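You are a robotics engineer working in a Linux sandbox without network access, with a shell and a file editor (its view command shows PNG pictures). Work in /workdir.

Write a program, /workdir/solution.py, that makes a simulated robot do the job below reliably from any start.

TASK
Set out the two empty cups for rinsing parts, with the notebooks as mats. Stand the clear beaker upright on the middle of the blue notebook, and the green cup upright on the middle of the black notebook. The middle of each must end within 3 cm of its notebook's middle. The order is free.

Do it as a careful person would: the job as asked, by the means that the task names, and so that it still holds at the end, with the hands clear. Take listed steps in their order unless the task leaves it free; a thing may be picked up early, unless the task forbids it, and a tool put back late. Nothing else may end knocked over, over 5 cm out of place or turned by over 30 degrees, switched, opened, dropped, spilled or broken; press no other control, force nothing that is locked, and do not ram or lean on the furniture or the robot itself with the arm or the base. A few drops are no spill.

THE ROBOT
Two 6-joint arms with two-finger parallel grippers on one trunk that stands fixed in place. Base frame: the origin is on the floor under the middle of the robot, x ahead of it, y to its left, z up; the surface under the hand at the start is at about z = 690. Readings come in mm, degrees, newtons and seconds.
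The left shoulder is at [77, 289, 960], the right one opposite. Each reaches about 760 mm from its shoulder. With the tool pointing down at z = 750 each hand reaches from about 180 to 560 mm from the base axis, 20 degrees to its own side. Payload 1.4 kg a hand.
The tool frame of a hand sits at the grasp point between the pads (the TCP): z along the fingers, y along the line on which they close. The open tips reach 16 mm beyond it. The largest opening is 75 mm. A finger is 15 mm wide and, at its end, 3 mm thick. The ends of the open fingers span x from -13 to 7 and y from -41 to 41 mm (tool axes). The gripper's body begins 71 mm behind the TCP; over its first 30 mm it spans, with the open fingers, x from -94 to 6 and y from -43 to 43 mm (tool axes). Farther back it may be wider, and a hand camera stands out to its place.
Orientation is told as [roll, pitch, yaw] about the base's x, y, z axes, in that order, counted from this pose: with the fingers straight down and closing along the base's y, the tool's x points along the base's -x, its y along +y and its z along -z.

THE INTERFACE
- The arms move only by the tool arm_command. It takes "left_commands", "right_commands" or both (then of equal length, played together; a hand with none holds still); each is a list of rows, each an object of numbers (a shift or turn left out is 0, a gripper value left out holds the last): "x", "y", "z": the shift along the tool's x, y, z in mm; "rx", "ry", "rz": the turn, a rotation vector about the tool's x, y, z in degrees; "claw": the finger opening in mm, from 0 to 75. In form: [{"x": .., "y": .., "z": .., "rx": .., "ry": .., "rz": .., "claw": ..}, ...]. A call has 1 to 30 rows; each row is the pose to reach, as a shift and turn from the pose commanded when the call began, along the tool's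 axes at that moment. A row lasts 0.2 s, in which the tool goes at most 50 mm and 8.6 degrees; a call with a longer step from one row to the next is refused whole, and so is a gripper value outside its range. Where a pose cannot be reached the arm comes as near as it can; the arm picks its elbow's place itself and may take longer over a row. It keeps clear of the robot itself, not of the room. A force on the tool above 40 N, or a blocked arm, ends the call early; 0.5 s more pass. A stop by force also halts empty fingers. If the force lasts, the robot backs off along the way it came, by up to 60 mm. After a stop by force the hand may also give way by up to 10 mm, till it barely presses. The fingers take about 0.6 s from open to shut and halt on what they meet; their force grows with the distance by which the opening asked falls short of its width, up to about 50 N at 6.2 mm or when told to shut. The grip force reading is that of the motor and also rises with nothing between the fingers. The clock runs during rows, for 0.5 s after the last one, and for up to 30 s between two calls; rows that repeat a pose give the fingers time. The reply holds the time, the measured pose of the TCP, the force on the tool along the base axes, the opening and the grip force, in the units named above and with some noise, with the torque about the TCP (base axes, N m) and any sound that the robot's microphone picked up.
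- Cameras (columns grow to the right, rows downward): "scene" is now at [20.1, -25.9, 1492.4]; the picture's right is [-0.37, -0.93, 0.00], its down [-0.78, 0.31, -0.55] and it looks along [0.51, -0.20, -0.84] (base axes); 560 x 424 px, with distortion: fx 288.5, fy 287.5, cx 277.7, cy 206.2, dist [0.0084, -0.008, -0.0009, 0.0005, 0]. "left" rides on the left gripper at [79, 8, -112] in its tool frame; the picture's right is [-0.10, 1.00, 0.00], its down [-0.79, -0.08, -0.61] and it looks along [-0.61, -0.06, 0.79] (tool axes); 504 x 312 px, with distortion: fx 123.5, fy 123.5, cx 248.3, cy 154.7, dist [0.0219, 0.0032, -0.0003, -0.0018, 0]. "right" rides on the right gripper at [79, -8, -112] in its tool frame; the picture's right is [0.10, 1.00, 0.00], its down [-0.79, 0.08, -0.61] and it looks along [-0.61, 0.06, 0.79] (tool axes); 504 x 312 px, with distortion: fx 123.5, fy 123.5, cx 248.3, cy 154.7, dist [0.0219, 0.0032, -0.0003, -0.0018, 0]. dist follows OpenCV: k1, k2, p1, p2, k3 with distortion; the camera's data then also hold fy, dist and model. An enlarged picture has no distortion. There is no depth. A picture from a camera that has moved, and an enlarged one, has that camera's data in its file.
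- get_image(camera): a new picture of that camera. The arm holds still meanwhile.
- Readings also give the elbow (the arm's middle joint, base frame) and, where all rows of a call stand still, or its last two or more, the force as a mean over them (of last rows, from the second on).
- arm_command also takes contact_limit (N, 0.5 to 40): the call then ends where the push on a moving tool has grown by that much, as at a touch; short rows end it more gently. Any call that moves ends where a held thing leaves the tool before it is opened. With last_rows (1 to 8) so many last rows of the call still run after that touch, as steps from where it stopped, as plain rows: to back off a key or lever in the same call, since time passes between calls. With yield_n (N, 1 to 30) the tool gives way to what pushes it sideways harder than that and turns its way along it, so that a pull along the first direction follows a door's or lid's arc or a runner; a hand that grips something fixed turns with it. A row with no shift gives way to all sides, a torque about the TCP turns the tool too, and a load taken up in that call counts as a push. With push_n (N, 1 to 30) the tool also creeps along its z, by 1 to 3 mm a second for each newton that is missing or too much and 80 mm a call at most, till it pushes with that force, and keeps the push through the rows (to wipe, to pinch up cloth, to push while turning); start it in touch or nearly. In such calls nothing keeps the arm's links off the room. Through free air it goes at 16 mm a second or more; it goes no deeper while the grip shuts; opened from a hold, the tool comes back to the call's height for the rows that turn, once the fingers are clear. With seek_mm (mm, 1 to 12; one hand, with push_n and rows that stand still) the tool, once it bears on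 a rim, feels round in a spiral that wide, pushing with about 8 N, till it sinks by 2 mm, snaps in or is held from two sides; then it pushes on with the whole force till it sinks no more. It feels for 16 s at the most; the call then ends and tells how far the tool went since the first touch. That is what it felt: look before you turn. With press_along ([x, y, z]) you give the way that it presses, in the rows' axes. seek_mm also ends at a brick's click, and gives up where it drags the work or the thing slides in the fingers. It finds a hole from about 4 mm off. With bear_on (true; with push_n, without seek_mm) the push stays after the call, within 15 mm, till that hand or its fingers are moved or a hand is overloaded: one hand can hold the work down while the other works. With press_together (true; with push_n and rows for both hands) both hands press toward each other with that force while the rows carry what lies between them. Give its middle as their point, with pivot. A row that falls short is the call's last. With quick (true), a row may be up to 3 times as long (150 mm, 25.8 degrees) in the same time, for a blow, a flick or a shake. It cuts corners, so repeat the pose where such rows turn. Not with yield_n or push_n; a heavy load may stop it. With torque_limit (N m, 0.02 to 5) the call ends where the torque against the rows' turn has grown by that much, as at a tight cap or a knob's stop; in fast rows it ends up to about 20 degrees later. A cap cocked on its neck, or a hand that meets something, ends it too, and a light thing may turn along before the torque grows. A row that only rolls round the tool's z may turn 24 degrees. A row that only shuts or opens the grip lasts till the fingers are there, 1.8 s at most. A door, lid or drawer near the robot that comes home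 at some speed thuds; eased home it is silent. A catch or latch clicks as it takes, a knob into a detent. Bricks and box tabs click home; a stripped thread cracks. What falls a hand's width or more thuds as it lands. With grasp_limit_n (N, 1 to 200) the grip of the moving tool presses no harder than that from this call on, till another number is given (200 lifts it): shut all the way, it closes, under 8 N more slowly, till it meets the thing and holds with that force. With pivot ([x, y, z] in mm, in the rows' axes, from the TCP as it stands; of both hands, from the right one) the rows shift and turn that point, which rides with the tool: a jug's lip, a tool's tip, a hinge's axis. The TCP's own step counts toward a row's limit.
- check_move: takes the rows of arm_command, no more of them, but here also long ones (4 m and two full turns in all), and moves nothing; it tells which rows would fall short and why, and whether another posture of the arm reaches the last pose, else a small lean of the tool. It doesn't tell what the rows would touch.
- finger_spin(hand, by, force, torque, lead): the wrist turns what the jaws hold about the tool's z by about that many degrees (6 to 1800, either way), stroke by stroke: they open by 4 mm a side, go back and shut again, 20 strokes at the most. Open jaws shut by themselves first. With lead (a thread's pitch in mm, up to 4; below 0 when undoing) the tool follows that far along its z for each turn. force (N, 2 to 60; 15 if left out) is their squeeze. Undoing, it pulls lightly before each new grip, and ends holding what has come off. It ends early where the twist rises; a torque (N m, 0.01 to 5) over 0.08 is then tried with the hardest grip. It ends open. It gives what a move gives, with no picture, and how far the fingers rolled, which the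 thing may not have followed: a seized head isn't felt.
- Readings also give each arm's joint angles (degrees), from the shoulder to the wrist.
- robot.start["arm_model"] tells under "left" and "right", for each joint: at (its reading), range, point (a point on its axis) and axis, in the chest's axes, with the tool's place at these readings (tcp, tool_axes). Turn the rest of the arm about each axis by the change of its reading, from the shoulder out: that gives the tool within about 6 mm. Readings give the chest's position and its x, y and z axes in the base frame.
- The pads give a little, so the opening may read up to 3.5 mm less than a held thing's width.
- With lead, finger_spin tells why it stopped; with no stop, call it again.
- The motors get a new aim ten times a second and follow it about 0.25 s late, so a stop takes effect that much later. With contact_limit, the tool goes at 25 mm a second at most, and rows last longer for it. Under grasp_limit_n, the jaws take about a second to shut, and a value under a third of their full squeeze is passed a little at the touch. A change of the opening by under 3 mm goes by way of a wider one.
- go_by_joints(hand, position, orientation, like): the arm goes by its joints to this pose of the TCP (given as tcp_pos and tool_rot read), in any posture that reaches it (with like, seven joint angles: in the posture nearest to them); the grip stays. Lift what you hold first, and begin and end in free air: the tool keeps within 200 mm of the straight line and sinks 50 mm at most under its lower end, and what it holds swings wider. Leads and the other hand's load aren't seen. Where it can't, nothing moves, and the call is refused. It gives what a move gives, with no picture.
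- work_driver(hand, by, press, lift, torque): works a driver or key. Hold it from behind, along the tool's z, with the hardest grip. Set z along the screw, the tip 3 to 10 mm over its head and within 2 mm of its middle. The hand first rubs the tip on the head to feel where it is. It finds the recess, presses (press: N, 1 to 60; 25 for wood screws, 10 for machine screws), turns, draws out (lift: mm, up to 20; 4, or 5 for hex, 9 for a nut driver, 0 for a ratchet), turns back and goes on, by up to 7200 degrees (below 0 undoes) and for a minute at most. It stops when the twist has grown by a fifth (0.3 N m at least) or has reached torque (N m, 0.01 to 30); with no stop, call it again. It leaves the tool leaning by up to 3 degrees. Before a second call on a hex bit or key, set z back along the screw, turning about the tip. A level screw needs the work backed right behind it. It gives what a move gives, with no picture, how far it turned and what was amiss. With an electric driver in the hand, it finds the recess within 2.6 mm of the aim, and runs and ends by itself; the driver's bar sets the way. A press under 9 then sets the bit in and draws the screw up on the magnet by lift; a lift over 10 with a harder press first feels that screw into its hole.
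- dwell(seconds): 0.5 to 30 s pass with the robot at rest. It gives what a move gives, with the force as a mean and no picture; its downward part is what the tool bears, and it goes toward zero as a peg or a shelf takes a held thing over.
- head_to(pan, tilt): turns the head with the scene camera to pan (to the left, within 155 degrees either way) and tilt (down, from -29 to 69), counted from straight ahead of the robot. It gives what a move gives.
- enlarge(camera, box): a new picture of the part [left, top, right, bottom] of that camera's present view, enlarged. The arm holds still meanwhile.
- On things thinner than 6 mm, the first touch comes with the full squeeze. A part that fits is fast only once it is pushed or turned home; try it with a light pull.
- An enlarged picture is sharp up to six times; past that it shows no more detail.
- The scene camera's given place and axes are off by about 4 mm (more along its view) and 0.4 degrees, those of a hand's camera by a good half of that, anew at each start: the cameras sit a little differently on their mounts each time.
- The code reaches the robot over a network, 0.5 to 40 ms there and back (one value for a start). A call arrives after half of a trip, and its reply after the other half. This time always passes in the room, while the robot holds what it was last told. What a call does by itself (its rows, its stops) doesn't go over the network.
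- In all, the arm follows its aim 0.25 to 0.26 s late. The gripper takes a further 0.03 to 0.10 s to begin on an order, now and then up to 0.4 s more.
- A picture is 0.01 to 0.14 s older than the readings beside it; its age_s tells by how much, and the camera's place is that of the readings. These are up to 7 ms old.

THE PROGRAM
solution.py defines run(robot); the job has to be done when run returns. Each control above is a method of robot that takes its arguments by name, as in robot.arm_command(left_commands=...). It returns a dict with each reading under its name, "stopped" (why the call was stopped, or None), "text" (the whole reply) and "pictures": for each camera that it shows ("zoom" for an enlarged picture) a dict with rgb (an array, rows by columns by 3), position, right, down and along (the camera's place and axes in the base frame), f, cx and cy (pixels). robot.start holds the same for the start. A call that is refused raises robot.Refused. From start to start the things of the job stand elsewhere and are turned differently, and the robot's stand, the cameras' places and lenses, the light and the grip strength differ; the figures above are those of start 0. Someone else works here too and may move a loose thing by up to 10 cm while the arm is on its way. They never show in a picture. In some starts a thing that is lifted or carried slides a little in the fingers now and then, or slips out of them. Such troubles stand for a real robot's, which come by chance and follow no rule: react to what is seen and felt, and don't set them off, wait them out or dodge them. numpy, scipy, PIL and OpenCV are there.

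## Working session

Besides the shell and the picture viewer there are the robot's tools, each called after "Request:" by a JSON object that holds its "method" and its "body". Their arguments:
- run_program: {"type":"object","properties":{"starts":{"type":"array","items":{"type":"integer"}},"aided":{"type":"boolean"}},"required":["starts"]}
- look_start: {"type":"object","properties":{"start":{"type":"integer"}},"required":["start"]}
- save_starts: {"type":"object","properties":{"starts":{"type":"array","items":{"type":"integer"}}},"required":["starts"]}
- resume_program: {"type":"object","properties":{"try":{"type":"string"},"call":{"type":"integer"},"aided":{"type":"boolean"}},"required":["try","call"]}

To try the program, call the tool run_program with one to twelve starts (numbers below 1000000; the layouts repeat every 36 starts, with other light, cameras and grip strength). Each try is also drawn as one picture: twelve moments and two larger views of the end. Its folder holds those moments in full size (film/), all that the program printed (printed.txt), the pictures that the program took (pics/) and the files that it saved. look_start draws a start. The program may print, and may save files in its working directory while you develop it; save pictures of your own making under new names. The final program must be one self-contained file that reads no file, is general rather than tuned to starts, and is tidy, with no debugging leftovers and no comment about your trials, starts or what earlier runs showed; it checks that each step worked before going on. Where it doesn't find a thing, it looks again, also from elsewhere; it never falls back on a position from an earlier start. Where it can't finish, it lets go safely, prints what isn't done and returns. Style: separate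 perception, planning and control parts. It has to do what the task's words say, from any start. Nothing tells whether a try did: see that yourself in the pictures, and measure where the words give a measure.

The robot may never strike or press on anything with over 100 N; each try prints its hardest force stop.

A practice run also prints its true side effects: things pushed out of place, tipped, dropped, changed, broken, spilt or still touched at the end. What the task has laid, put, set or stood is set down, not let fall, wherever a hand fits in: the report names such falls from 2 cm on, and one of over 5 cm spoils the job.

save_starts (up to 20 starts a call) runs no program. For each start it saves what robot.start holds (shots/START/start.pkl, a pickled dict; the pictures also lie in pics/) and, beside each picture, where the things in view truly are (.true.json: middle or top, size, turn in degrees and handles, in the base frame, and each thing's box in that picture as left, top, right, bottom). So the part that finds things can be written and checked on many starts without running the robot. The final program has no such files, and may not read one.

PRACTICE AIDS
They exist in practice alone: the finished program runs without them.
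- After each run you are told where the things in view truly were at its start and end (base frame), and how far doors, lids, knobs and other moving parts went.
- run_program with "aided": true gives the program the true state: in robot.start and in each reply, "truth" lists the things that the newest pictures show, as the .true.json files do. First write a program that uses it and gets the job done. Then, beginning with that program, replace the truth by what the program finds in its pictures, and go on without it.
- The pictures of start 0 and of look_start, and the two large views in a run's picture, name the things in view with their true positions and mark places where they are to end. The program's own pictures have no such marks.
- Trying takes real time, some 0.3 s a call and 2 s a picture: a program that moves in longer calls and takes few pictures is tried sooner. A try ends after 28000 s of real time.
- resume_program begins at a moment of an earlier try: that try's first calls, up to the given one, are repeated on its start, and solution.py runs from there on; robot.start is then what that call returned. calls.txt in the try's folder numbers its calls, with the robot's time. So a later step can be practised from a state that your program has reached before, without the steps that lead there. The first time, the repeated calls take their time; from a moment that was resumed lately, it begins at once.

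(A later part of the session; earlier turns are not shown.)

```bash
cd /workdir; ls dev dev/src runs; wc -l dev/src/*.py; cat dev/build.sh; cat dev/src/a_head.py dev/src/b_see.py
```

```text
dev:
base.py
build.sh
final.py
lg.py
lst.py
m0.png
m1.png
m2.png
m3.png
mont.py
o1.txt
src
t1.py
tcal.py
thand.py
tneg.py
tplan.py
tsee.py
view.png

dev/src:
a_head.py
b_see.py
c_plan.py
d_arm.py
e_aided.py
e_job.py
z_log.py

runs:
003_start0
004_start30
005_start0
005_start30
006_start1
006_start12
006_start13
006_start2
006_start23
006_start29
006_start3
006_start35
006_start4
006_start5
006_start6
006_start7
007_start1
007_start30
007_start35
  144 dev/src/a_head.py
  414 dev/src/b_see.py
  221 dev/src/c_plan.py
  114 dev/src/d_arm.py
   73 dev/src/e_aided.py
  127 dev/src/e_job.py
   51 dev/src/z_log.py
 1144 total
cd /workdir; cat dev/src/{a_head,b_see,c_plan,d_arm,e_job}.py > dev/final.py
if [ "$1" = final ]; then cp dev/final.py solution.py; else cat dev/final.py dev/src/z_log.py $1 > solution.py; fi
python3 -c "import solution"
"""Stand the clear beaker on the blue notebook and the green cup on the black one.

Both cups are about as wide as the jaws open, so they are pinched by the wall, one finger
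inside and one outside. The head camera maps the table, a hand camera guides the pinch, and
the cup is carried low, lowered until the notebook bears it, and checked from the head again.

Lengths are in mm and angles in degrees, in the base frame unless said otherwise.
"""
from dataclasses import dataclass, field, replace
from functools import cached_property
from itertools import permutations, product

import cv2
import numpy as np
from scipy.spatial.transform import Rotation, Slerp

# ======================================================================================
# The things of the job
# ======================================================================================

TABLE_Z = 690.0
NOTEBOOK_SIZE = (210.0, 152.0)
NOTEBOOK_TOP = TABLE_Z + 13.0
BOTTLE_RADIUS, BOTTLE_CAP_RADIUS, BOTTLE_TOP = 35.0, 23.5, TABLE_Z + 142.0
SIDES = ("left", "right")
UP = np.array([0.0, 0.0, 1.0])
FINGERS_DOWN = np.diag([-1.0, 1.0, -1.0])


@dataclass(frozen=True)
class CupKind:
    name: str
    mat: str
    rim_radius: float
    foot_radius: float
    height: float

    @property
    def flare(self):
        """Angle by which the wall leans outward."""
        return np.degrees(np.arctan2(self.rim_radius - self.foot_radius, self.height))


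BEAKER = CupKind("clear beaker", "blue", 34.5, 33.0, 95.0)
GREEN_CUP = CupKind("green cup", "black", 40.0, 31.5, 76.0)
CUP_KINDS = (BEAKER, GREEN_CUP)


@dataclass
class Cup:
    kind: CupKind
    middle: np.ndarray
    axis: np.ndarray = field(default_factory=UP.copy)
    spout: np.ndarray = None

    @property
    def rim(self):
        return self.middle + self.axis * self.kind.height / 2

    @property
    def foot(self):
        return self.middle - self.axis * self.kind.height / 2

    @property
    def upright(self):
        return self.axis[2] > np.cos(np.radians(7.0))


@dataclass
class Notebook:
    middle: np.ndarray
    yaw: float

    def distance(self, xy):
        """How far points lie outside the cover; negative inside it."""
        local = (np.asarray(xy) - self.middle) @ turn("z", self.yaw)[:2, :2]
        beyond = np.abs(local) - np.array(NOTEBOOK_SIZE) / 2
        return norm(np.maximum(beyond, 0)) + np.minimum(beyond.max(axis=-1), 0)


@dataclass
class Table:
    """What is known about the things on the table."""
    cups: dict = field(default_factory=dict)
    notebooks: dict = field(default_factory=dict)
    bottle: np.ndarray = None

    def miss(self, kind):
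        """How far a cup stands from its notebook's middle; infinite unless seen upright."""
        cup, notebook = self.cups.get(kind), self.notebooks.get(kind.mat)
        return norm(cup.middle[:2] - notebook.middle) if cup and notebook and cup.upright else np.inf


def norm(vectors):
    return np.linalg.norm(vectors, axis=-1)


def unit(vectors):
    return vectors / np.maximum(norm(vectors), 1e-9)[..., None]


def dot(a, b):
    return np.sum(a * b, axis=-1)


def turn(axis, degrees):
    """Rotation matrices about a base axis, one for each angle given."""
    degrees = np.asarray(degrees, float)
    matrices = Rotation.from_euler(axis, degrees.reshape(-1, 1), degrees=True).as_matrix()
    return matrices.reshape(degrees.shape + (3, 3))


def at_height(xy, z):
    xy = np.asarray(xy, float)[..., :2]
    return np.concatenate([xy, np.broadcast_to(z, xy.shape[:-1])[..., None]], axis=-1)


def bearing(vectors):
    return np.degrees(np.arctan2(vectors[..., 1], vectors[..., 0]))


def wrap(degrees):
    return (degrees + 180.0) % 360.0 - 180.0


def tool_pose(readings, side):
    """Measured place and axes of a hand's TCP."""
    axes = Rotation.from_euler("xyz", readings[side + "_tool_rot"], degrees=True).as_matrix()
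    return np.array(readings[side + "_tcp_pos"], float), axes @ FINGERS_DOWN


# Balls (x, y, z, radius in the tool frame) that cover fingers, body, wrist and camera.
HAND_BALLS = np.array([
    [-3, 26, 5, 12], [-3, -26, 5, 12], [-10, 30, -25, 18], [-10, -30, -25, 18],
    [-20, 34, -55, 26], [-20, -34, -55, 26], [-20, 28, -86, 30], [-20, -28, -86, 30],
    [-68, 28, -86, 30], [-68, -28, -86, 30], [-44, 0, -130, 38], [-44, 0, -175, 50],
    [-44, 0, -240, 55], [20, 0, -115, 16], [50, 0, -115, 16], [85, 0, -120, 30]], float)


def hand_balls(position, axes):
    """Middles of the hand's balls for one or many tool poses."""
    return position[..., None, :] + HAND_BALLS[:, :3] @ np.swapaxes(axes, -1, -2)


# ======================================================================================
# Perception
# ======================================================================================

WORK_AREA = np.array([[200.0, -680.0], [980.0, 680.0]])
SEARCH_RADIUS = 140.0   # how far from its last place a thing is looked for first
DIRECTIONS = 8          # lines and edges are sorted by their direction in the picture
GOOD_FIT = 0.5          # share of an outline that has to match


class View:
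    """An undistorted picture with its camera, and the cues that are drawn from it."""

    def __init__(self, picture):
        self.rgb = picture["rgb"].astype(np.float32)
        self.eye = np.array(picture["position"], float)
        self.axes = np.array([picture["right"], picture["down"], picture["along"]], float)
        self.focal, self.centre = picture["f"], np.array([picture["cx"], picture["cy"]])
        self.size = np.array(self.rgb.shape[1::-1])
        self.hidden = np.zeros(self.rgb.shape[:2], np.uint8)

    def depth(self, points):
        return np.maximum((points - self.eye) @ self.axes[2], 10.0)

    def project(self, points):
        seen = (points - self.eye) @ self.axes.T
        return seen[..., :2] * (self.focal / np.maximum(seen[..., 2:], 10.0)) + self.centre

    def pixels(self, uv):
        """Rows and columns at picture points, and whether anything can be seen there."""
        whole = np.rint(uv).astype(np.int32)
        inside = np.clip(whole, 0, self.size - 1)
        rows, columns = inside[..., 1], inside[..., 0]
        in_picture = (rows == whole[..., 1]) & (columns == whole[..., 0])
        return rows, columns, in_picture & (self.hidden[rows, columns] == 0)

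    def hide(self, middles, radii):
        """Mark what lies behind these balls as not seen."""
        rays = unit(middles - self.eye)
        first = unit(np.cross(rays, self.axes[1]))
        ring = turn("z", np.arange(0, 360, 20))[:, :2, 0]
        for middle, radius, plane in zip(middles, radii, np.stack([first, np.cross(rays, first)], 1)):
            cv2.fillConvexPoly(self.hidden, self.project(middle + radius * ring @ plane).astype(np.int32), 1)

    @cached_property
    def colours(self):
        """Masks of the green, blue and black pixels, judged against the pale table."""
        smooth = cv2.GaussianBlur(self.rgb, (0, 0), 1.0)
        grey = smooth.mean(axis=2)
        low, high = np.percentile(grey, [70, 92])
        red, green, blue = cv2.split(smooth / np.median(smooth[(grey >= low) & (grey <= high)], axis=0))
        is_green = green - np.maximum(red, blue) > 0.18 * green + 0.012
        is_blue = blue - red > 0.18 * blue + 0.04
        return {"green": is_green, "blue": is_blue & ~is_green,
                "black": (red + green + blue < 1.85) & ~is_green & ~is_blue}

    @cached_property
    def brightness(self):
        return np.log(self.rgb.mean(axis=2) + 25.0)

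    @cached_property
    def green_edges(self):
        return trace(self.colours["green"].astype(np.float32), 3.0, edge_strength, 0.5)

    @cached_property
    def faint_edges(self):
        grain = np.median(np.abs(self.brightness[:, 2:] - self.brightness[:, :-2]))
        return trace(self.brightness, 3.5, edge_strength, max(0.018, 2.2 * grain))

    @cached_property
    def dark_lines(self):
        return trace(self.brightness, 2.5, line_strength, 0.1)


def edge_strength(across):
    """Height of a step across the line, and where it peaks."""
    before, here, after = (np.abs(across(offset + 1) - across(offset - 1)) for offset in (-1, 0, 1))
    return here, here >= np.maximum(before, after)


def line_strength(across):
    """How much darker a line is than both its sides, and where it is darkest."""
    line = across(0)
    sides = np.maximum(*(np.minimum(across(width), across(-width)) for width in (2.5, 5)))
    return sides - line, line <= np.minimum(across(1), across(-1))


def trace(image, length, strength_of, threshold):
    """For each direction, every pixel's distance to the nearest edge or line that runs so.
    `strength_of` gets the image, smoothed along the direction, as a function of a shift across."""
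    y, x = np.mgrid[-7:8, -7:8]
    found = []
    for angle in np.arange(DIRECTIONS) * np.pi / DIRECTIONS:
        cos, sin = np.cos(angle), np.sin(angle)
        kernel = np.exp(-0.5 * (((x * cos + y * sin) / length) ** 2 + ((y * cos - x * sin) / 0.8) ** 2))
        smooth = cv2.filter2D(image, -1, kernel / kernel.sum())
        found.append(strength_of(lambda offset: cv2.warpAffine(
            smooth, np.array([[1, 0, -sin * offset], [0, 1, cos * offset]]), smooth.shape[::-1],
            borderMode=cv2.BORDER_REPLICATE)))
    needed = np.maximum(threshold, 0.8 * np.max([strength for strength, _ in found], axis=0))
    return np.minimum([cv2.distanceTransform(np.uint8(~(peak & (strength > needed))), cv2.DIST_L2, 5)
                       for strength, peak in found], 1e3)


def outline(cup, middles, axes, eye):
    """Rim, foot and the two sides of a cup at many poses, as curves in space, and for the
    points of rim and foot whether they lie on the silhouette as seen from `eye`."""
    kind = cup.kind
    rise = dot(eye - middles, axes)
    toward = eye - middles - rise[:, None] * axes
    first = unit(toward)[:, None]
    second = np.cross(axes[:, None], first)

    def radius(level):
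        return kind.foot_radius + (level + 0.5) * (kind.rim_radius - kind.foot_radius)

    def spokes(angles):
        return np.cos(angles)[..., None] * first + np.sin(angles)[..., None] * second

    def wall(directions, level):
        return middles[:, None] + level * kind.height * axes[:, None] + radius(level) * directions

    angles = np.linspace(-np.pi, np.pi, 33)
    graze = np.arccos(np.clip(radius(rise / kind.height) / norm(toward), -1, 1))[:, None]
    around = spokes(angles)
    rim, foot = wall(around, 0.5), wall(around, -0.5)
    if cup.spout is not None:
        rim = rim + around * spout_bulge(around @ cup.spout)[..., None]
    levels = np.linspace(-0.45, 0.45, 9)[:, None]
    facing = np.abs(angles[1:] + angles[:-1]) / 2 < graze
    return (rim, foot, wall(spokes(graze), levels), wall(spokes(-graze), levels),
            facing != (rise[:, None] > kind.height / 2), facing != (rise[:, None] < -kind.height / 2))


def spout_bulge(cosine):
    """How far the beaker's rim stands out, by the cosine of the angle from its spout."""
    return 4.0 * np.maximum(1 - np.degrees(np.arccos(np.clip(cosine, -1, 1))) / 22.0, 0)


def match_outline(view, cup, middles, axes, tolerance):
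    """For many poses of a cup: the share of its outline that the picture bears out to within
    about `tolerance` mm, and the share that could be seen at all."""
    rim, foot, left, right, rim_outermost, foot_outermost = outline(cup, middles, axes, view.eye)
    if cup.kind is BEAKER:
        parts = [(rim, view.dark_lines, 1.0), (foot, view.faint_edges, 0.25),
                 (left, view.faint_edges, 0.8), (right, view.faint_edges, 0.8)]
    else:
        parts = [(rim, view.green_edges, rim_outermost), (foot, view.green_edges, foot_outermost),
                 (left, view.green_edges, 1.0), (right, view.green_edges, 1.0),
                 (rim, view.faint_edges, 0.4 * ~rim_outermost)]
    slack = np.maximum(tolerance * view.focal / view.depth(middles), 1.5)[:, None]
    # Seen edge-on, both halves of the rim fall on one line, which may count only once.
    rim_worth = np.interp(np.abs(dot(unit(view.eye - rim.mean(axis=1)), axes)), [0.02, 0.08], [0.5, 1.0])
    matched = seen = total = 0.0
    for curve, distances, weight in parts:
        uv = view.project(curve)
        direction = np.rint(bearing(np.diff(uv, axis=1)) * DIRECTIONS / 180).astype(int) % DIRECTIONS
        rows, columns, visible = view.pixels((uv[:, 1:] + uv[:, :-1]) / 2)
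        closeness = np.exp(-0.5 * (distances[direction, rows, columns] / slack) ** 2)
        matched = matched + np.sum(weight * visible * closeness, axis=1) * (rim_worth if curve is rim else 1)
        seen = seen + np.sum(weight * visible, axis=1)
        total = total + np.sum(weight * np.ones(visible.shape), axis=1)
    return matched / total, seen / total


def best_pose(view, cup, to_pose, seeds, spread, penalty=lambda values: 0.0):
    """Search from the best few seeds for the values whose pose fits the picture best.
    Returns the Cup at that pose and how well it fits, from 0 to 1."""
    def rate(values, tolerance):
        matched, seen = match_outline(view, cup, *to_pose(values), tolerance)
        return matched + 0.35 * (1 - seen) - penalty(values)

    ratings = np.concatenate([rate(seeds[first:first + 4000], 3.5) for first in range(0, len(seeds), 4000)])
    generator, results = np.random.default_rng(0), []
    for _ in range(4):
        mean, covariance = seeds[np.argmax(ratings)], np.diag(np.square(spread))
        ratings[norm((seeds - mean) / spread) < 3.0] = -np.inf
        for tolerance in np.geomspace(3.5, 1.0, 9):
            values = generator.multivariate_normal(mean, covariance, 250)
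            elite = values[np.argsort(-rate(values, tolerance))[:25]]
            mean, covariance = elite.mean(axis=0), 0.15 * covariance + 1.2 * np.cov(elite.T)
        results.append(mean)
    results = np.array(results)
    middles, axes = to_pose(results[[np.argmax(rate(results, 1.2))]])
    matched, seen = match_outline(view, cup, middles, axes, 1.2)
    return replace(cup, middle=middles[0], axis=axes[0]), matched[0] / max(seen[0], 0.65)


def leaning(leans):
    """Unit vectors that lean from the vertical by (toward x, toward y) degrees."""
    angle = np.radians(norm(leans))
    return at_height(unit(leans) * np.sin(angle)[..., None], np.cos(angle))


def lean_of(axis):
    return unit(axis[:2]) * np.degrees(np.arccos(np.clip(axis[2], -1, 1)))


def grid(*ranges):
    return np.stack(np.meshgrid(*ranges, indexing="ij"), axis=-1)


def search_area(near, step, radius=SEARCH_RADIUS):
    """A grid of table points round `near`, or over the whole work area."""
    low, high = WORK_AREA if near is None else (near[:2] - radius, near[:2] + radius)
    return grid(np.arange(low[0], high[0], step), np.arange(low[1], high[1], step))


def find_resting_cup(view, cup, notebooks, near, radius=SEARCH_RADIUS, leans=((0.0, 0.0),)):
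    """Fit a cup that rests on the table or on a notebook, in a view from the head."""
    kind = cup.kind

    def to_pose(values):
        axes = leaning(values[:, 2:])
        lowest = values[:, :2] - axes[:, :2] * kind.height / 2
        on_book = np.any([book.distance(lowest) < 0 for book in notebooks.values()], axis=0)
        rise = kind.foot_radius * norm(axes[:, :2]) + kind.height / 2 * axes[:, 2]
        return at_height(values[:, :2], np.where(on_book, NOTEBOOK_TOP, TABLE_Z) + rise), axes

    places = search_area(near, 5.0, radius).reshape(-1, 2)
    if kind is GREEN_CUP:
        rows, columns, _ = view.pixels(view.project(at_height(places, TABLE_Z + 42.0)))
        places = places[view.colours["green"][rows, columns]]
    if not len(places):
        return cup, 0.0
    seeds = np.concatenate([np.hstack([places, np.broadcast_to(lean, places.shape)]) for lean in leans])
    return best_pose(view, cup, to_pose, seeds, np.array([4.0, 4.0, 4.0, 4.0]))


def find_cup_in_space(view, cup, reach, lean_spread):
    """Fit a cup within about `reach` mm of its expected pose, in a view from a hand."""
    def to_pose(values):
        axes = leaning(lean_of(cup.axis) + values[:, 3:])
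        return cup.rim + values[:, :3] - axes * cup.kind.height / 2, axes

    def penalty(values):
        return 0.03 * (norm(values[:, :3]) / reach) ** 2 + 0.01 * (norm(values[:, 3:]) / lean_spread) ** 2

    shifts, leans = np.linspace(-reach, reach, 11), np.array([-1.0, 0.0, 1.0]) * lean_spread
    seeds = grid(shifts, shifts, shifts, leans, leans).reshape(-1, 5)
    return best_pose(view, cup, to_pose, seeds, np.array([3.0, 3.0, 3.0, *[lean_spread / 2] * 2]), penalty)


def find_spout(view, cup):
    """The direction in which an upright beaker's rim stands out."""
    directions = turn("z", np.arange(0.0, 360.0, 6.0))[:, :, 0]
    matches = [match_outline(view, replace(cup, spout=direction), cup.middle[None], cup.axis[None], 1.0)[0]
               for direction in directions]
    return directions[np.argmax(matches)]


def find_notebook(view, colour, last=None):
    """Fit a notebook's cover to the pixels of its colour. Returns the Notebook and the share
    of its cover that bears it out. With `last`, the search keeps near that pose."""
    step, half = 2.5, np.arange(-62, 63)
    # The shaded edges of the pages look black too, which lowers the middle of what is seen.
    level = NOTEBOOK_TOP if colour == "blue" else (NOTEBOOK_TOP + TABLE_Z) / 2
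    places = search_area(None if last is None else last.middle, step, SEARCH_RADIUS + 160.0)
    rows, columns, visible = view.pixels(view.project(at_height(places, level)))
    visible &= ~view.colours["green"][rows, columns]
    coloured = (view.colours[colour][rows, columns] & visible).astype(np.float32)
    other = visible.astype(np.float32) - coloured
    moved = 0.0 if last is None else norm(places - last.middle)
    best, highest = None, -np.inf
    for yaw in np.arange(0.0, 180.0, 3.0):
        gap = Notebook(np.zeros(2), yaw).distance(step * grid(half, half))
        cover, border = gap < 0, (gap > 8) & (gap < 24)
        cover, border = cover / cover.sum(), border / border.sum()
        support = (cv2.filter2D(coloured, -1, cover - border, borderType=cv2.BORDER_REPLICATE)
                   - cv2.filter2D(other, -1, cover, borderType=cv2.BORDER_REPLICATE))
        support = support - 2e-4 * moved - (moved > SEARCH_RADIUS)
        peak = np.unravel_index(np.argmax(support), support.shape)
        if support[peak] > highest:
            best, highest = Notebook(places[peak], yaw), support[peak]
    return best, highest


def find_bottle(view, notebooks):
    """The rinse bottle's place from its blue cap, or None."""
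    step = 2.5
    caps = at_height(search_area(None, step), BOTTLE_TOP - 10.0)
    rows, columns, visible = view.pixels(view.project(caps))
    blue = view.colours["blue"][rows, columns] & visible
    if "blue" in notebooks:
        behind = view.eye + (caps - view.eye) * (view.eye[2] - NOTEBOOK_TOP) / (view.eye[2] - caps[..., 2:])
        blue &= notebooks["blue"].distance(behind[..., :2]) > 8.0
    apart = step * norm(grid(np.arange(-20, 21), np.arange(-20, 21)))
    disc, border = apart < BOTTLE_CAP_RADIUS + 2.0, (apart > 38.0) & (apart < 50.0)
    support = cv2.filter2D(blue.astype(np.float32), -1, disc / disc.sum() - 2 * border / border.sum())
    peak = np.unravel_index(np.argmax(support), support.shape)
    return caps[peak][:2] if support[peak] > 0.5 else None


def join_tiles(tiles):
    """One picture out of enlargements that the same camera took side by side."""
    focal = tiles[0]["f"]
    scales = np.array([[focal / tile["f"]] for tile in tiles])
    lows = -np.array([[tile["cx"], tile["cy"]] for tile in tiles]) * scales
    highs = lows + (np.array([tile["rgb"].shape[1::-1] for tile in tiles]) - 1) * scales
    low, high = np.array([lows[:, 0].min(), lows[:, 1].max()]), np.array([highs[:, 0].max(), highs[:, 1].min()])
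    width, height = (high - low).astype(int)
    rgb = np.zeros((height, width, 3), np.uint8)
    for tile, (scale,), corner in zip(tiles, scales, lows - low):
        placed = cv2.warpAffine(tile["rgb"], np.c_[scale * np.eye(2), corner], (width, height),
                                borderMode=cv2.BORDER_REPLICATE)
        rgb[:, int(corner[0]):] = placed[:, int(corner[0]):]
    return dict(tiles[0], rgb=rgb, cx=-low[0], cy=-low[1])


def robot_balls(readings):
    """Middles and radii of balls that cover both arms with some margin."""
    middles, radii = [], []
    for side in SIDES:
        hand = hand_balls(*tool_pose(readings, side))
        forearm = np.linspace(hand[np.argmin(HAND_BALLS[:, 2])], readings[side + "_elbow"], 7)
        middles += [hand, forearm]
        radii += [HAND_BALLS[:, 3] + 18.0, np.full(len(forearm), 70.0)]
    return np.concatenate(middles), np.concatenate(radii)


class Eyes:
    """Takes the pictures and turns them into places."""

    HEAD_POSES = ((0, 57), (-25, 52), (25, 52), (0, 66))

    def __init__(self, robot):
        self.robot = robot
        self.head = None

    def _turn_head(self, pose):
        if pose != self.head:
            self.robot.head_to(pan=pose[0], tilt=pose[1])
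            self.head = pose

    def _view(self, camera, points, tiles=1):
        """An enlarged View that takes in the points."""
        whole = View(self.robot.get_image(camera=camera)["pictures"][camera])
        uv = whole.project(points)
        low = np.clip(uv.min(axis=0), 0, whole.size - 40)
        high = np.clip(uv.max(axis=0), low + 40, whole.size)
        cuts = np.linspace(low[0], high[0], tiles + 1)
        boxes = [[int(left), int(low[1]), int(right), int(high[1])] for left, right in zip(cuts, cuts[1:])]
        return View(join_tiles([self.robot.enlarge(camera=camera, box=box)["pictures"]["zoom"] for box in boxes]))

    def _close_up(self, camera, middle):
        return self._view(camera, middle + 100.0 * np.vstack([np.eye(3), -np.eye(3)]))

    def _overview(self, readings):
        view = self._view("scene", at_height(grid(*WORK_AREA.T).reshape(-1, 2), TABLE_Z), tiles=2)
        view.hide(*robot_balls(readings))
        return view

    def _find_cup(self, view, kind, notebooks, last):
        """Look all over the table for a cup, and confirm the find in a close-up."""
        cup, fit = find_resting_cup(view, Cup(kind, np.zeros(3)), notebooks, None)
        if fit < GOOD_FIT / 2:
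            return None
        close = self._close_up("scene", cup.middle)
        cup, fit = find_resting_cup(close, cup, notebooks, cup.middle, 20.0, [lean_of(cup.axis), (0, 0)])
        if fit < GOOD_FIT:
            return None
        if cup.upright:
            cup = replace(cup, axis=UP, middle=cup.middle - UP * kind.foot_radius * norm(cup.axis[:2]))
        return replace(cup, spout=find_spout(close, cup)) if kind is BEAKER else cup

    def survey(self, readings, last):
        """Find everything afresh; what stays missing is looked for from other head poses."""
        table = Table(bottle=last.bottle)
        for pose in self.HEAD_POSES:
            self._turn_head(pose)
            view = self._overview(readings)
            for kind in CUP_KINDS:
                if kind.mat not in table.notebooks:
                    notebook, support = find_notebook(view, kind.mat)
                    if support > 0.45:
                        table.notebooks[kind.mat] = notebook
            for kind in CUP_KINDS:
                cup = table.cups.get(kind) or self._find_cup(view, kind, table.notebooks, last.cups.get(kind))
                if cup:
                    table.cups[kind] = cup
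            self._update_bottle(view, table)
            if len(table.cups) == len(table.notebooks) == len(CUP_KINDS):
                break
        self._turn_head(self.HEAD_POSES[0])
        return table

    def update(self, table, readings, held):
        """Follow what has been moved while a cup is carried; hidden things keep their places."""
        view = self._overview(readings)
        view.hide(np.array([held.rim, held.middle, held.foot]), [held.kind.rim_radius + 12.0] * 3)
        table.cups[held.kind] = held
        for colour, last in table.notebooks.items():
            notebook, support = find_notebook(view, colour, last)
            if support > 0.2 and norm(notebook.middle - last.middle) > 12.0:
                table.notebooks[colour] = notebook
        for kind, last in table.cups.items():
            if kind is not held.kind:
                cup, fit = find_resting_cup(view, last, table.notebooks, last.middle)
                if fit > GOOD_FIT:
                    table.cups[kind] = cup
        self._update_bottle(view, table)

    @staticmethod
    def _update_bottle(view, table):
        bottle = find_bottle(view, table.notebooks)
        if bottle is not None:
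            table.bottle = bottle

    def sight(self, side, cup, reach, lean_spread=4.0):
        """The cup as a hand's camera sees it, in the frame of that arm's readings, or None."""
        found, fit = find_cup_in_space(self._close_up(side, cup.middle), cup, reach, lean_spread)
        return found if fit > GOOD_FIT and norm(found.rim - cup.rim) < 1.5 * reach else None
```

```bash
cd /workdir; cat dev/src/c_plan.py dev/src/d_arm.py
```

```text
# ======================================================================================
# Planning
# ======================================================================================

HOVER = 65.0            # height over the pinch from which the hand camera aims
CARRY_CLEARANCE = 22.0  # between a carried cup and what lies under it
PINCH_TILTS = (0, 10, 20, 28, 35, 42, 48, 54)


class Reach:
    """Closed-form reach of one arm: a turret, three parallel joints and a two-joint wrist."""

    def __init__(self, start, side):
        model = start["arm_model"][side]
        chest, chest_axes = np.array(start["chest position"]), np.array(start["chest axes"])
        joints = chest + np.array(model["point"]) @ chest_axes
        position, axes = tool_pose(start, side)
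        self.hub = joints[0, :2]
        self.shoulder = np.array([norm(joints[1, :2] - self.hub), joints[1, 2]])
        self.upper_arm = norm(joints[3] - joints[1])
        self.forearm = norm(joints[4] - joints[3])
        wrist = joints[6] + axes[:, 2] * dot(joints[5] - joints[6], axes[:, 2])
        self.wrist_in_tool = (wrist - position) @ axes
        self.wrist_link = norm(joints[4] - wrist)
        now = self._solve(position, axes)[1]
        limits = np.array(model["range"])[4:] - np.array(model["at"])[4:, None]
        self.wrist_middle = np.array([now[0] + limits[0].mean(), 0.0, 0.0])
        self.wrist_span = (limits[:, 1] - limits[:, 0]) / 2

    def _solve(self, position, axes):
        """Distance from shoulder to forearm's end, and the wrist's bend, swing and roll."""
        wrist = position + axes @ self.wrist_in_tool
        outward = unit(at_height(wrist[..., :2] - self.hub, 0.0))
        across = np.cross(UP, outward)
        sideways = dot(axes[..., 2], across)
        link = unit(axes[..., 2] - sideways[..., None] * across)
        end = wrist - self.wrist_link * link
        out = dot(end - at_height(self.hub, 0.0), outward) - self.shoulder[0]
        rise = end[..., 2] - self.shoulder[1]
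        span = np.hypot(out, rise)
        cosine = (span ** 2 + self.forearm ** 2 - self.upper_arm ** 2) / (2 * span * self.forearm)
        forearm_pitch = np.arctan2(rise, out) - np.arccos(np.clip(cosine, -1, 1))
        bend = forearm_pitch - np.arctan2(link[..., 2], dot(link, outward))
        unrolled = np.cross(across, link)
        roll = np.arctan2(dot(axes[..., 1], unrolled), dot(axes[..., 0], unrolled))
        swing = np.arcsin(np.clip(sideways, -1, 1))
        angles = wrap(np.degrees(np.stack([bend, swing, roll], axis=-1)))
        return np.where(out > 40.0, span, 0.0), angles

    def spare(self, position, axes):
        """How much farther the arm could stretch at these poses; negative if out of reach."""
        span, angles = self._solve(position, axes)
        in_range = np.all(np.abs(angles - self.wrist_middle) < self.wrist_span - 4.0, axis=-1)
        return np.where(in_range & (span > 150.0), self.upper_arm + self.forearm - 4.0 - span, -1e3)

    def heading(self, xy):
        return bearing(np.asarray(xy)[..., :2] - self.hub)


@dataclass
class Pinch:
    """A grip on a cup's wall, told in a cup frame: origin at the cup's middle, z toward its
    mouth, x the way that the fingers slant by `tilt`. The wall is pinched on the side `flank`
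    of y. `shift` and `twist` make up for the error in the arm's readings, once it is seen."""
    kind: CupKind
    tilt: float
    flank: int
    shift: np.ndarray = field(default_factory=lambda: np.zeros(3))
    twist: np.ndarray = field(default_factory=lambda: np.eye(3))

    def tool(self, middle, frame):
        """Tool poses for one or many poses of the cup frame."""
        # Slanting fingers span a long chord of the wall: keep it short, and centre it.
        slant = np.radians(self.tilt)
        depth = np.interp(self.tilt, [0, 25, 45, 60], [22, 18, 12, 6])
        behind = depth * np.tan(slant) + 7.0 / np.cos(slant)
        ahead = 16.0 * np.sin(slant) + 9.0 * np.cos(slant)
        radius = self.kind.rim_radius - 3.5 - depth * np.tan(np.radians(self.kind.flare))
        place = np.array([(behind - ahead) / 2, self.flank * radius, self.kind.height / 2 - depth])
        axes = turn("x", -self.flank * self.kind.flare) @ turn("y", -self.tilt) @ FINGERS_DOWN
        return middle + frame @ place + self.shift, frame @ axes @ self.twist

    def corrected(self, expected, seen, heading):
        """This pinch, set so that aiming at the cup `expected` meets the cup `seen`."""
        plain = Pinch(self.kind, self.tilt, self.flank)
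        (aimed, aimed_axes), (met, met_axes) = (plain.tool(cup.middle, cup_frame(cup, heading))
                                                for cup in (expected, seen))
        return replace(self, shift=met - aimed, twist=aimed_axes.T @ met_axes)


def cup_frame(cup, heading):
    """The cup frame of a standing or leaning cup, for one or many headings."""
    lean = lean_of(cup.axis)
    return Rotation.from_rotvec([-lean[1], lean[0], 0.0], degrees=True).as_matrix() @ turn("z", heading)


@dataclass
class Transfer:
    """One arm moving one cup with one pinch.

    Where the cup is held is told by a stance (x, y, skew, heel): the place where it would come
    to stand, the heading of the fingers less the arm's own, and the angle by which the cup is
    tipped back onto its heel, which adds reach."""
    side: str
    reach: Reach
    pinch: Pinch
    table: Table
    pick_heading: float = 0.0
    cost: float = np.inf

    def cup_pose(self, stances, floor):
        """Middles and frames of the cup in these stances, its lowest point at height `floor`."""
        kind, xy = self.pinch.kind, stances[..., :2]
        level = turn("z", self.reach.heading(xy) + stances[..., 2])
        frame = level @ turn("y", -stances[..., 3])
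        heel = at_height(xy, floor) - kind.foot_radius * level[..., 0]
        return heel + frame @ np.array([kind.foot_radius, 0.0, kind.height / 2]), frame

    def carried(self, stances):
        """The cup's poses just clear of the table, and of any notebook near it."""
        gap = np.min([book.distance(stances[..., :2]) for book in self.table.notebooks.values()], axis=0)
        ground = np.interp(gap - self.pinch.kind.foot_radius, [25.0, 55.0], [NOTEBOOK_TOP, TABLE_Z])
        return self.cup_pose(stances, ground + CARRY_CLEARANCE)

    def _obstacles(self):
        """Upright cylinders (place, radius, top) that the hand and its load have to avoid."""
        for kind, cup in self.table.cups.items():
            if kind is not self.pinch.kind:
                lying = norm(cup.axis[:2])
                yield cup.middle[:2], kind.rim_radius + 3.0 + 22.0 * lying, cup.rim[2] + kind.rim_radius * lying
        if self.table.bottle is not None:
            yield self.table.bottle, BOTTLE_RADIUS, BOTTLE_TOP

    def _pose_cost(self, middle, frame):
        """Penalty for holding the cup at these poses: infinite out of reach or in collision."""
        position, axes = self.pinch.tool(middle, frame)
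        balls, radii = hand_balls(position, axes), HAND_BALLS[:, 3]
        room = np.min(balls[..., 2] - radii, axis=-1) - TABLE_Z + 15.0
        for place, radius, top in self._obstacles():
            aside = np.maximum(norm(balls[..., :2] - place) - radius, 0)
            hand = np.min(np.hypot(aside, np.maximum(balls[..., 2] - top, 0)) - radii, axis=-1)
            load = norm(middle[..., :2] - place) - radius - self.pinch.kind.rim_radius
            room = np.minimum(room, np.minimum(hand, load + 12.0))
        cost = (np.maximum(50.0 - room, 0) / 5.0) ** 2
        return np.where((room > 0) & (self.reach.spare(position, axes) > 0), cost, np.inf)

    def plan_pick(self):
        """The cheapest heading for the pinch: its cost and that heading."""
        cup, skews = self.table.cups[self.pinch.kind], np.arange(-90.0, 91.0, 10.0)
        headings = self.reach.heading(cup.middle) + skews
        frames = cup_frame(cup, headings)
        costs = (skews / 25.0) ** 2 + ((self.pinch.tilt - 20.0) / 9.0) ** 2
        for rise in (0.0, HOVER, 2 * HOVER):
            costs = costs + self._pose_cost(cup.middle + rise * UP, frames)
        if cup.spout is not None:
            apart = np.degrees(np.arccos(np.clip(self.pinch.flank * frames[..., 1] @ cup.spout, -1, 1)))
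            costs = costs + np.maximum(65.0 - apart, 0) / 2
        return costs.min(), headings[costs.argmin()]

    def plan_place(self, goal):
        """The cheapest way to stand the cup at `goal`: its cost and that stance."""
        stances = grid(goal[:1], goal[1:2], np.arange(-90.0, 91.0, 10.0), np.arange(0.0, 19.0, 2.0)).reshape(-1, 4)
        spare = self.reach.spare(*self.pinch.tool(*self.carried(stances)))
        costs = (self._pose_cost(*self.cup_pose(stances, NOTEBOOK_TOP)) + (stances[:, 2] / 25.0) ** 2
                 + stances[:, 3] + (stances[:, 3] / 3.0) ** 2 + (np.maximum(30.0 - spare, 0) / 5.0) ** 2)
        costs[spare <= 0] = np.inf
        return costs.min(), stances[costs.argmin()]

    def plan_route(self, start, goal):
        """The cheapest of a fan of arcs between two stances: its cost and its stances."""
        share = np.linspace(0, 1, 31)[:, None]
        sideways = unit(np.array([start[1] - goal[1], goal[0] - start[0], 0.0, 0.0]))
        bulges = np.array(list(product((0, -70, 70, -150, 150, -280, 280), repeat=2)), float)
        bow = 3 * share * (1 - share) * (bulges[:, :1, None] * (1 - share) + bulges[:, 1:, None] * share)
        stances = start + share * (goal - start) + bow * sideways
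        stances[..., 0] = np.maximum(stances[..., 0], min(start[0], goal[0]))  # stay over the table
        costs = self._pose_cost(*self.carried(stances))[:, 1:]
        total = (costs.max(axis=1) + costs.mean(axis=1) + 0.01 * np.abs(bulges).sum(axis=1)
                 + 0.03 * norm(np.diff(stances[..., :2], axis=1)).sum(axis=1))
        return total.min(), stances[total.argmin()]

    def pick_stance(self):
        xy = self.table.cups[self.pinch.kind].middle[:2]
        return np.array([*xy, self.pick_heading - self.reach.heading(xy), 0.0])


def plan_transfer(reaches, table, kind):
    """The cheapest Transfer of a cup onto its notebook, or None."""
    options = []
    for side, tilt, flank in product(reaches, PINCH_TILTS, (1, -1)):
        option = Transfer(side, reaches[side], Pinch(kind, tilt, flank), table)
        pick_cost, option.pick_heading = option.plan_pick()
        place_cost, goal = option.plan_place(table.notebooks[kind.mat].middle)
        option.cost = pick_cost + place_cost
        options.append((option, goal))
    best, lowest = None, np.inf
    for option, goal in sorted(options, key=lambda pair: pair[0].cost):
        if option.cost >= lowest:
            break
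        option.cost += option.plan_route(option.pick_stance(), goal)[0]
        if option.cost < lowest:
            best, lowest = option, option.cost
    return best


def plan_next(reaches, table, kinds):
    """The first Transfer of the cheapest order in which to move these cups, or None."""
    best, lowest = None, np.inf
    for first, *rest in permutations(kinds):
        transfer = plan_transfer(reaches, table, first)
        if transfer is None:
            continue
        placed = Cup(first, at_height(table.notebooks[first.mat].middle, NOTEBOOK_TOP + first.height / 2))
        after = replace(table, cups={**table.cups, first: placed})
        later = [plan_transfer(reaches, after, kind) for kind in rest]
        total = transfer.cost + sum(step.cost if step else 1e4 for step in later)
        if total < lowest:
            best, lowest = transfer, total
    return best


# ======================================================================================
# Control
# ======================================================================================

TRAVEL_Z = 960.0
OPEN_GAP = 50.0


class Setback(Exception):
    """A step did not work; the job goes on from a fresh look at the table."""


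class Arm:
    """Moves one hand through poses given in the base frame."""

    def __init__(self, robot, side):
        self.robot, self.side = robot, side
        self.reach = Reach(robot.start, side)
        self.readings = robot.start
        self.aim, self.aim_axes = self.pose()
        self.parked = False

    def pose(self):
        return tool_pose(self.readings, self.side)

    @property
    def gap(self):
        return self.readings[self.side + "_finger_gap"]

    @property
    def holding(self):
        return 1.2 < self.gap < 20.0

    def _send(self, poses, claw=None, **options):
        rows = []
        for position, axes in poses:
            shift = (position - self.aim) @ self.aim_axes
            twist = Rotation.from_matrix(self.aim_axes.T @ axes).as_rotvec(degrees=True)
            rows.append(dict(zip(("x", "y", "z", "rx", "ry", "rz"), map(float, [*shift, *twist]))))
        if claw is not None:
            for row, gap in zip(rows, np.broadcast_to(claw, len(rows))):
                row["claw"] = float(gap)
        self.parked = False
        self.readings = self.robot.arm_command(**{self.side + "_commands": rows}, **options)
        if self.readings["stopped"]:
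            self.aim, self.aim_axes = self.pose()
            raise Setback(self.readings["stopped"])
        self.aim, self.aim_axes = poses[-1]

    def follow(self, waypoints, stride=20.0, claw=None):
        """Pass through the poses at about `stride` mm a row, easing in and out."""
        places = np.array([self.aim] + [position for position, _ in waypoints])
        turns = Rotation.from_matrix([self.aim_axes] + [axes for _, axes in waypoints])
        angles = np.degrees((turns[:-1].inv() * turns[1:]).magnitude())
        rows = np.maximum(norm(np.diff(places, axis=0)) / stride, angles / 5.0) + 1e-6
        marks = np.concatenate([[0.0], np.cumsum(rows)])
        share = np.linspace(0, 1, int(np.ceil(marks[-1])) + 1)[1:]
        along = marks[-1] * np.minimum(share ** 2 * (3 - 2 * share), 1.0)
        path = np.stack([np.interp(along, marks, column) for column in places.T], axis=-1)
        poses = list(zip(path, Slerp(marks, turns)(along).as_matrix()))
        for first in range(0, len(poses), 30):
            self._send(poses[first:first + 30], claw)

    def shift(self, offset, stride=10.0):
        self.follow([(self.aim + offset, self.aim_axes)], stride)

    def home_in(self, position, axes):
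        """Move so that the measured pose, which trails the aim, comes to this one."""
        self.follow([(self.aim + position - self.pose()[0], axes)], 10.0)

    def touch_down(self, expected_z):
        """Lower the held cup in small steps until the hand no longer follows its aim.

        Joint friction swamps the force reading and also holds the hand back for a moment, so
        a halt well above `expected_z` has to last longer before it counts."""
        heights = [self.pose()[0][2]]
        while heights[-1] > expected_z - 30.0 and len(heights) < 40:
            self.shift(-4.0 * UP)
            heights.append(self.pose()[0][2])
            steps, lag = (2, 9.0) if heights[-1] < expected_z + 6.0 else (3, 14.0)
            if len(heights) > steps and heights[-1 - steps] - heights[-1] < 2.0 and heights[-1] - self.aim[2] > lag:
                self.shift((heights[-1] - self.aim[2] - 3.0) * UP)
                return
        raise Setback("nothing bears the cup")

    def set_jaws(self, gap, rows=3):
        """Open or shut the jaws over a few rows, with the hand at rest."""
        gaps = np.clip(np.linspace(self.gap, gap, rows + 1)[1:], 0, 75)
        self._send([(self.aim, self.aim_axes)] * rows, gaps)

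    def travel(self, position, axes, claw=None):
        """Rise, swing round the shoulder above everything on the table, and sink to the pose."""
        hub = self.reach.hub
        first, last = self.reach.heading(self.aim), self.reach.heading(position)
        leans = Slerp([0, 1], Rotation.from_matrix([turn("z", -first) @ self.aim_axes,
                                                    turn("z", -last) @ axes]))
        waypoints = []
        for share in np.linspace(0, 1, 9):
            swing = turn("z", first + share * (last - first))
            radius = (1 - share) * norm(self.aim[:2] - hub) + share * norm(position[:2] - hub)
            place, lean = at_height(hub + radius * swing[:2, 0], TRAVEL_Z), swing @ leans(share).as_matrix()
            nearer = place - np.arange(0.0, 120.0, 5.0)[:, None] * (swing[:, 0] + 0.5 * UP)
            waypoints.append((nearer[np.argmax(self.reach.spare(nearer, lean) > 5.0)], lean))
        self.follow(waypoints + [(position, axes)], 30.0, claw)

    def park(self):
        """Swing out to the side, where the arm hides nothing from the head."""
        if not self.parked:
            swing = turn("z", 45.0 if self.side == "left" else -45.0)
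            self.travel(at_height(self.reach.hub + 290.0 * swing[:2, 0], TRAVEL_Z + 20.0),
                        swing @ turn("y", -15.0) @ FINGERS_DOWN)
            self.parked = True
```

```bash
cd /workdir; cat dev/src/e_job.py dev/src/z_log.py
```

```text
class Job:
    """Looks, moves one cup, and looks again, until both cups are seen in their places."""

    ROUNDS = 10
    LEG = 130.0          # a carry pauses for a look after this distance
    WELL_PLACED = 18.0   # a cup farther than this from the notebook's middle is set again
    PLACED = 26.0        # the task's limit, less the error of measuring

    def __init__(self, robot):
        self.robot = robot
        self.arms = {side: Arm(robot, side) for side in SIDES}
        self.eyes = Eyes(robot)
        self.table = Table()

    def run(self):
        set_down = dict.fromkeys(CUP_KINDS, 0)
        self._look()
        for _ in range(self.ROUNDS):
            waiting = [kind for kind in CUP_KINDS
                       if self.table.miss(kind) > (self.WELL_PLACED if set_down[kind] < 2 else self.PLACED)]
            if not waiting:
                break
            seen = [kind for kind in waiting if kind in self.table.cups and kind.mat in self.table.notebooks]
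            reaches = {side: arm.reach for side, arm in self.arms.items()}
            transfer = plan_next(reaches, self.table, seen) if seen else None
            if transfer:
                set_down[transfer.pinch.kind] += self._attempt(transfer)
            self._look()
        self._report()

    def _look(self):
        for arm in self.arms.values():
            arm.park()
        self.table = self.eyes.survey(self.robot.dwell(seconds=0.5), self.table)

    def _attempt(self, transfer):
        """Try one transfer and end with the hand empty. Tells whether it went through."""
        arm = self.arms[transfer.side]
        try:
            self._pick(arm, transfer)
            self._carry(arm, transfer)
            return True
        except Setback as setback:
            print(f"{transfer.pinch.kind.name}: {setback}")
            return False
        finally:
            self._let_go(arm)

    def _pick(self, arm, transfer):
        """Close in on the cup under the hand camera's eye, and pinch its wall."""
        cup, heading = self.table.cups[transfer.pinch.kind], transfer.pick_heading

        def above(rise):
            return transfer.pinch.tool(cup.middle + rise * cup.axis, cup_frame(cup, heading))

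        arm.travel(*above(HOVER), claw=OPEN_GAP)
        seen = cup
        for reach, rise in ((26.0, 45.0), (10.0, 0.0)):
            seen = self.eyes.sight(arm.side, seen, reach)
            if seen is None:
                raise Setback("it is not where it was seen")
            transfer.pinch = transfer.pinch.corrected(cup, seen, heading)
            arm.home_in(*above(rise))
        if norm(arm.pose()[0] - above(0.0)[0]) > 3.0:
            arm.home_in(*above(0.0))
        if norm(arm.pose()[0] - above(0.0)[0]) > 8.0:
            raise Setback("the fingers did not get down over its wall")
        arm.set_jaws(0.0, rows=5)
        if not arm.holding:
            raise Setback("the fingers missed its wall")
        transfer.pinch.shift[2] += arm.pose()[0][2] - above(0.0)[0][2]

    def _carry(self, arm, transfer):
        """Bring the cup over its notebook, leg by leg, looking at the table between the legs."""
        kind = transfer.pinch.kind
        origin = stance = transfer.pick_stance()
        self._hold_at(arm, transfer, stance[None])
        for _ in range(10):
            middle, frame = transfer.carried(stance)
            self.eyes.update(self.table, arm.readings, Cup(kind, middle, frame[:, 2]))
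            goal = self.table.notebooks[kind.mat].middle
            self.eyes.sight(arm.side, Cup(kind, middle + transfer.pinch.shift, frame[:, 2]), 12.0, 8.0)
            if norm(goal - stance[:2]) < 1.0:
                return
            place_cost, last = transfer.plan_place(goal)
            route_cost, route = transfer.plan_route(stance, last)
            if np.isinf(place_cost + route_cost):
                break
            covered = np.cumsum(norm(np.diff(route[:, :2], axis=0)))
            leg = route[1:][covered <= covered[-1] / np.ceil(covered[-1] / self.LEG) + 5.0]
            self._hold_at(arm, transfer, leg)
            stance = leg[-1]
        route_cost, route = transfer.plan_route(stance, origin)
        if np.isfinite(route_cost):
            self._hold_at(arm, transfer, route[1:])
        raise Setback("this grip does not get it to its notebook")

    @staticmethod
    def _hold_at(arm, transfer, stances):
        """Move the held cup through the stances, and make up for the arm's sag at the end."""
        positions, axes = transfer.pinch.tool(*transfer.carried(stances))
        arm.follow(list(zip(positions + 3.0 * UP, axes)), 12.0)
        sag = positions[-1, 2] - arm.pose()[0][2]
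        if sag > 6.0:
            arm.shift(sag * UP)
        if not arm.holding:
            raise Setback("it slipped out of the fingers")

    @staticmethod
    def _let_go(arm):
        """Set down what the hand holds, and rise straight out of the cup."""
        if arm.holding:
            arm.touch_down(arm.pose()[0][2] - CARRY_CLEARANCE)
            arm.set_jaws(OPEN_GAP, rows=6)
        arm.shift(55.0 * UP)

    def _report(self):
        for kind in CUP_KINDS:
            miss = self.table.miss(kind)
            if miss <= self.PLACED:
                print(f"Done: the {kind.name} stands {miss:.0f} mm from the {kind.mat} notebook's middle.")
            else:
                print(f"Not done: the {kind.name} is not seen upright on the {kind.mat} notebook's middle.")


def run(robot):
    Job(robot).run()


# ---- development only: record every reply
import pickle as _pickle, sys as _sys
class _Rec:
    def __init__(s, robot):
        s._r = robot; s.start = robot.start; s.Refused = robot.Refused; s.log = []; s.truth = {}
        s._note('start', {}, robot.start)
    def _note(s, name, kw, r):
        for t in r.get('truth', []) or []: s.truth[t['name']] = t
        st = []; f = _sys._getframe(2)
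        while f and len(st) < 8: st.append(f.f_code.co_name); f = f.f_back
        e = {k: v for k, v in r.items() if k != 'pictures'}
        e['pictures'] = {c: {k: (cv2.imencode('.png', v)[1] if k == 'rgb' else v) for k, v in p.items()} for c, p in r.get('pictures', {}).items()}
        s.log.append(dict(call=name, kw=kw, reply=e, stack=st, truth=dict(s.truth)))
        extra = [l for l in r['text'].split('\n') if not l.startswith(('t:', 'left_', 'right_', 'chest', 'head pan', 'right joints', 'left joints'))]
        if extra and name not in ('get_image', 'enlarge', 'start'): print('   [call', len(s.log) - 1, name, *extra, ']')
    def __getattr__(s, name):
        def call(**kw):
            r = getattr(s._r, name)(**kw); s._note(name, kw, r); return r
        return call
_run = run
def run(robot):
    rec = _Rec(robot)
    out = _sys.stdout; _sys.stdout = open('out.txt', 'w')
    try: _run(rec)
    finally: _sys.stdout.close(); _sys.stdout = out; _pickle.dump(rec.log, open('log.pkl', 'wb'))
_NAMES={BEAKER:'lab beaker',GREEN_CUP:'scrap cup'}
def _I(v): return ','.join('%d'%round(x) for x in np.atleast_1d(v))
def _hook(cls, name, after):
    f = getattr(cls, name)
    def g(self, *a, **k):
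        r = f(self, *a, **k); after(self, r, *a, **k); return r
    setattr(cls, name, g)
_state = {}
def _tab(t): return ' '.join([f'{k.name[:1]}:{_I(c.middle)}/{_I(lean_of(c.axis))}' for k, c in t.cups.items()] + [f'{k}:{_I(b.middle)}' for k, b in t.notebooks.items()] + ['bot:' + ('None' if t.bottle is None else _I(t.bottle))])
_hook(Eyes, 'survey', lambda s, r, *a: print('survey', len(s.robot.log) - 1, _tab(r)))
_hook(Eyes, 'update', lambda s, r, t, *a: print('update', len(s.robot.log) - 1, _tab(t)))
_fcs = find_cup_in_space
def find_cup_in_space(view, cup, *a):
    c, q = _fcs(view, cup, *a); print('  sight', _I(c.rim - cup.rim), 'lean', _I(lean_of(c.axis)), 'q %.2f' % q); return c, q
_pn = plan_next
def plan_next(*a):
    t = _pn(*a)
    if t: _state['kind'] = t.pinch.kind; print('PLAN', t.pinch.kind.name, t.side, t.pinch.tilt, t.pinch.flank, 'cost %.0f' % t.cost)
    return t
def _sent(s, r, *a, **k):
    e = s.robot.log[-1]; t = s.robot.truth.get(_NAMES.get(_state.get('kind')))
    if 'travel' in e['stack']: return
    print('  ', len(s.robot.log) - 1, [n for n in e['stack'] if n not in ('_send', 'g', 'follow', 'shift', 'call')][0], 'aim', _I(s.aim), 'lag', _I(s.pose()[0] - s.aim), 'gap', s.gap, *((_I(t['centre']), 'tilt', t['tilt']) if t else ()))
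_hook(Arm, '_send', _sent)
```

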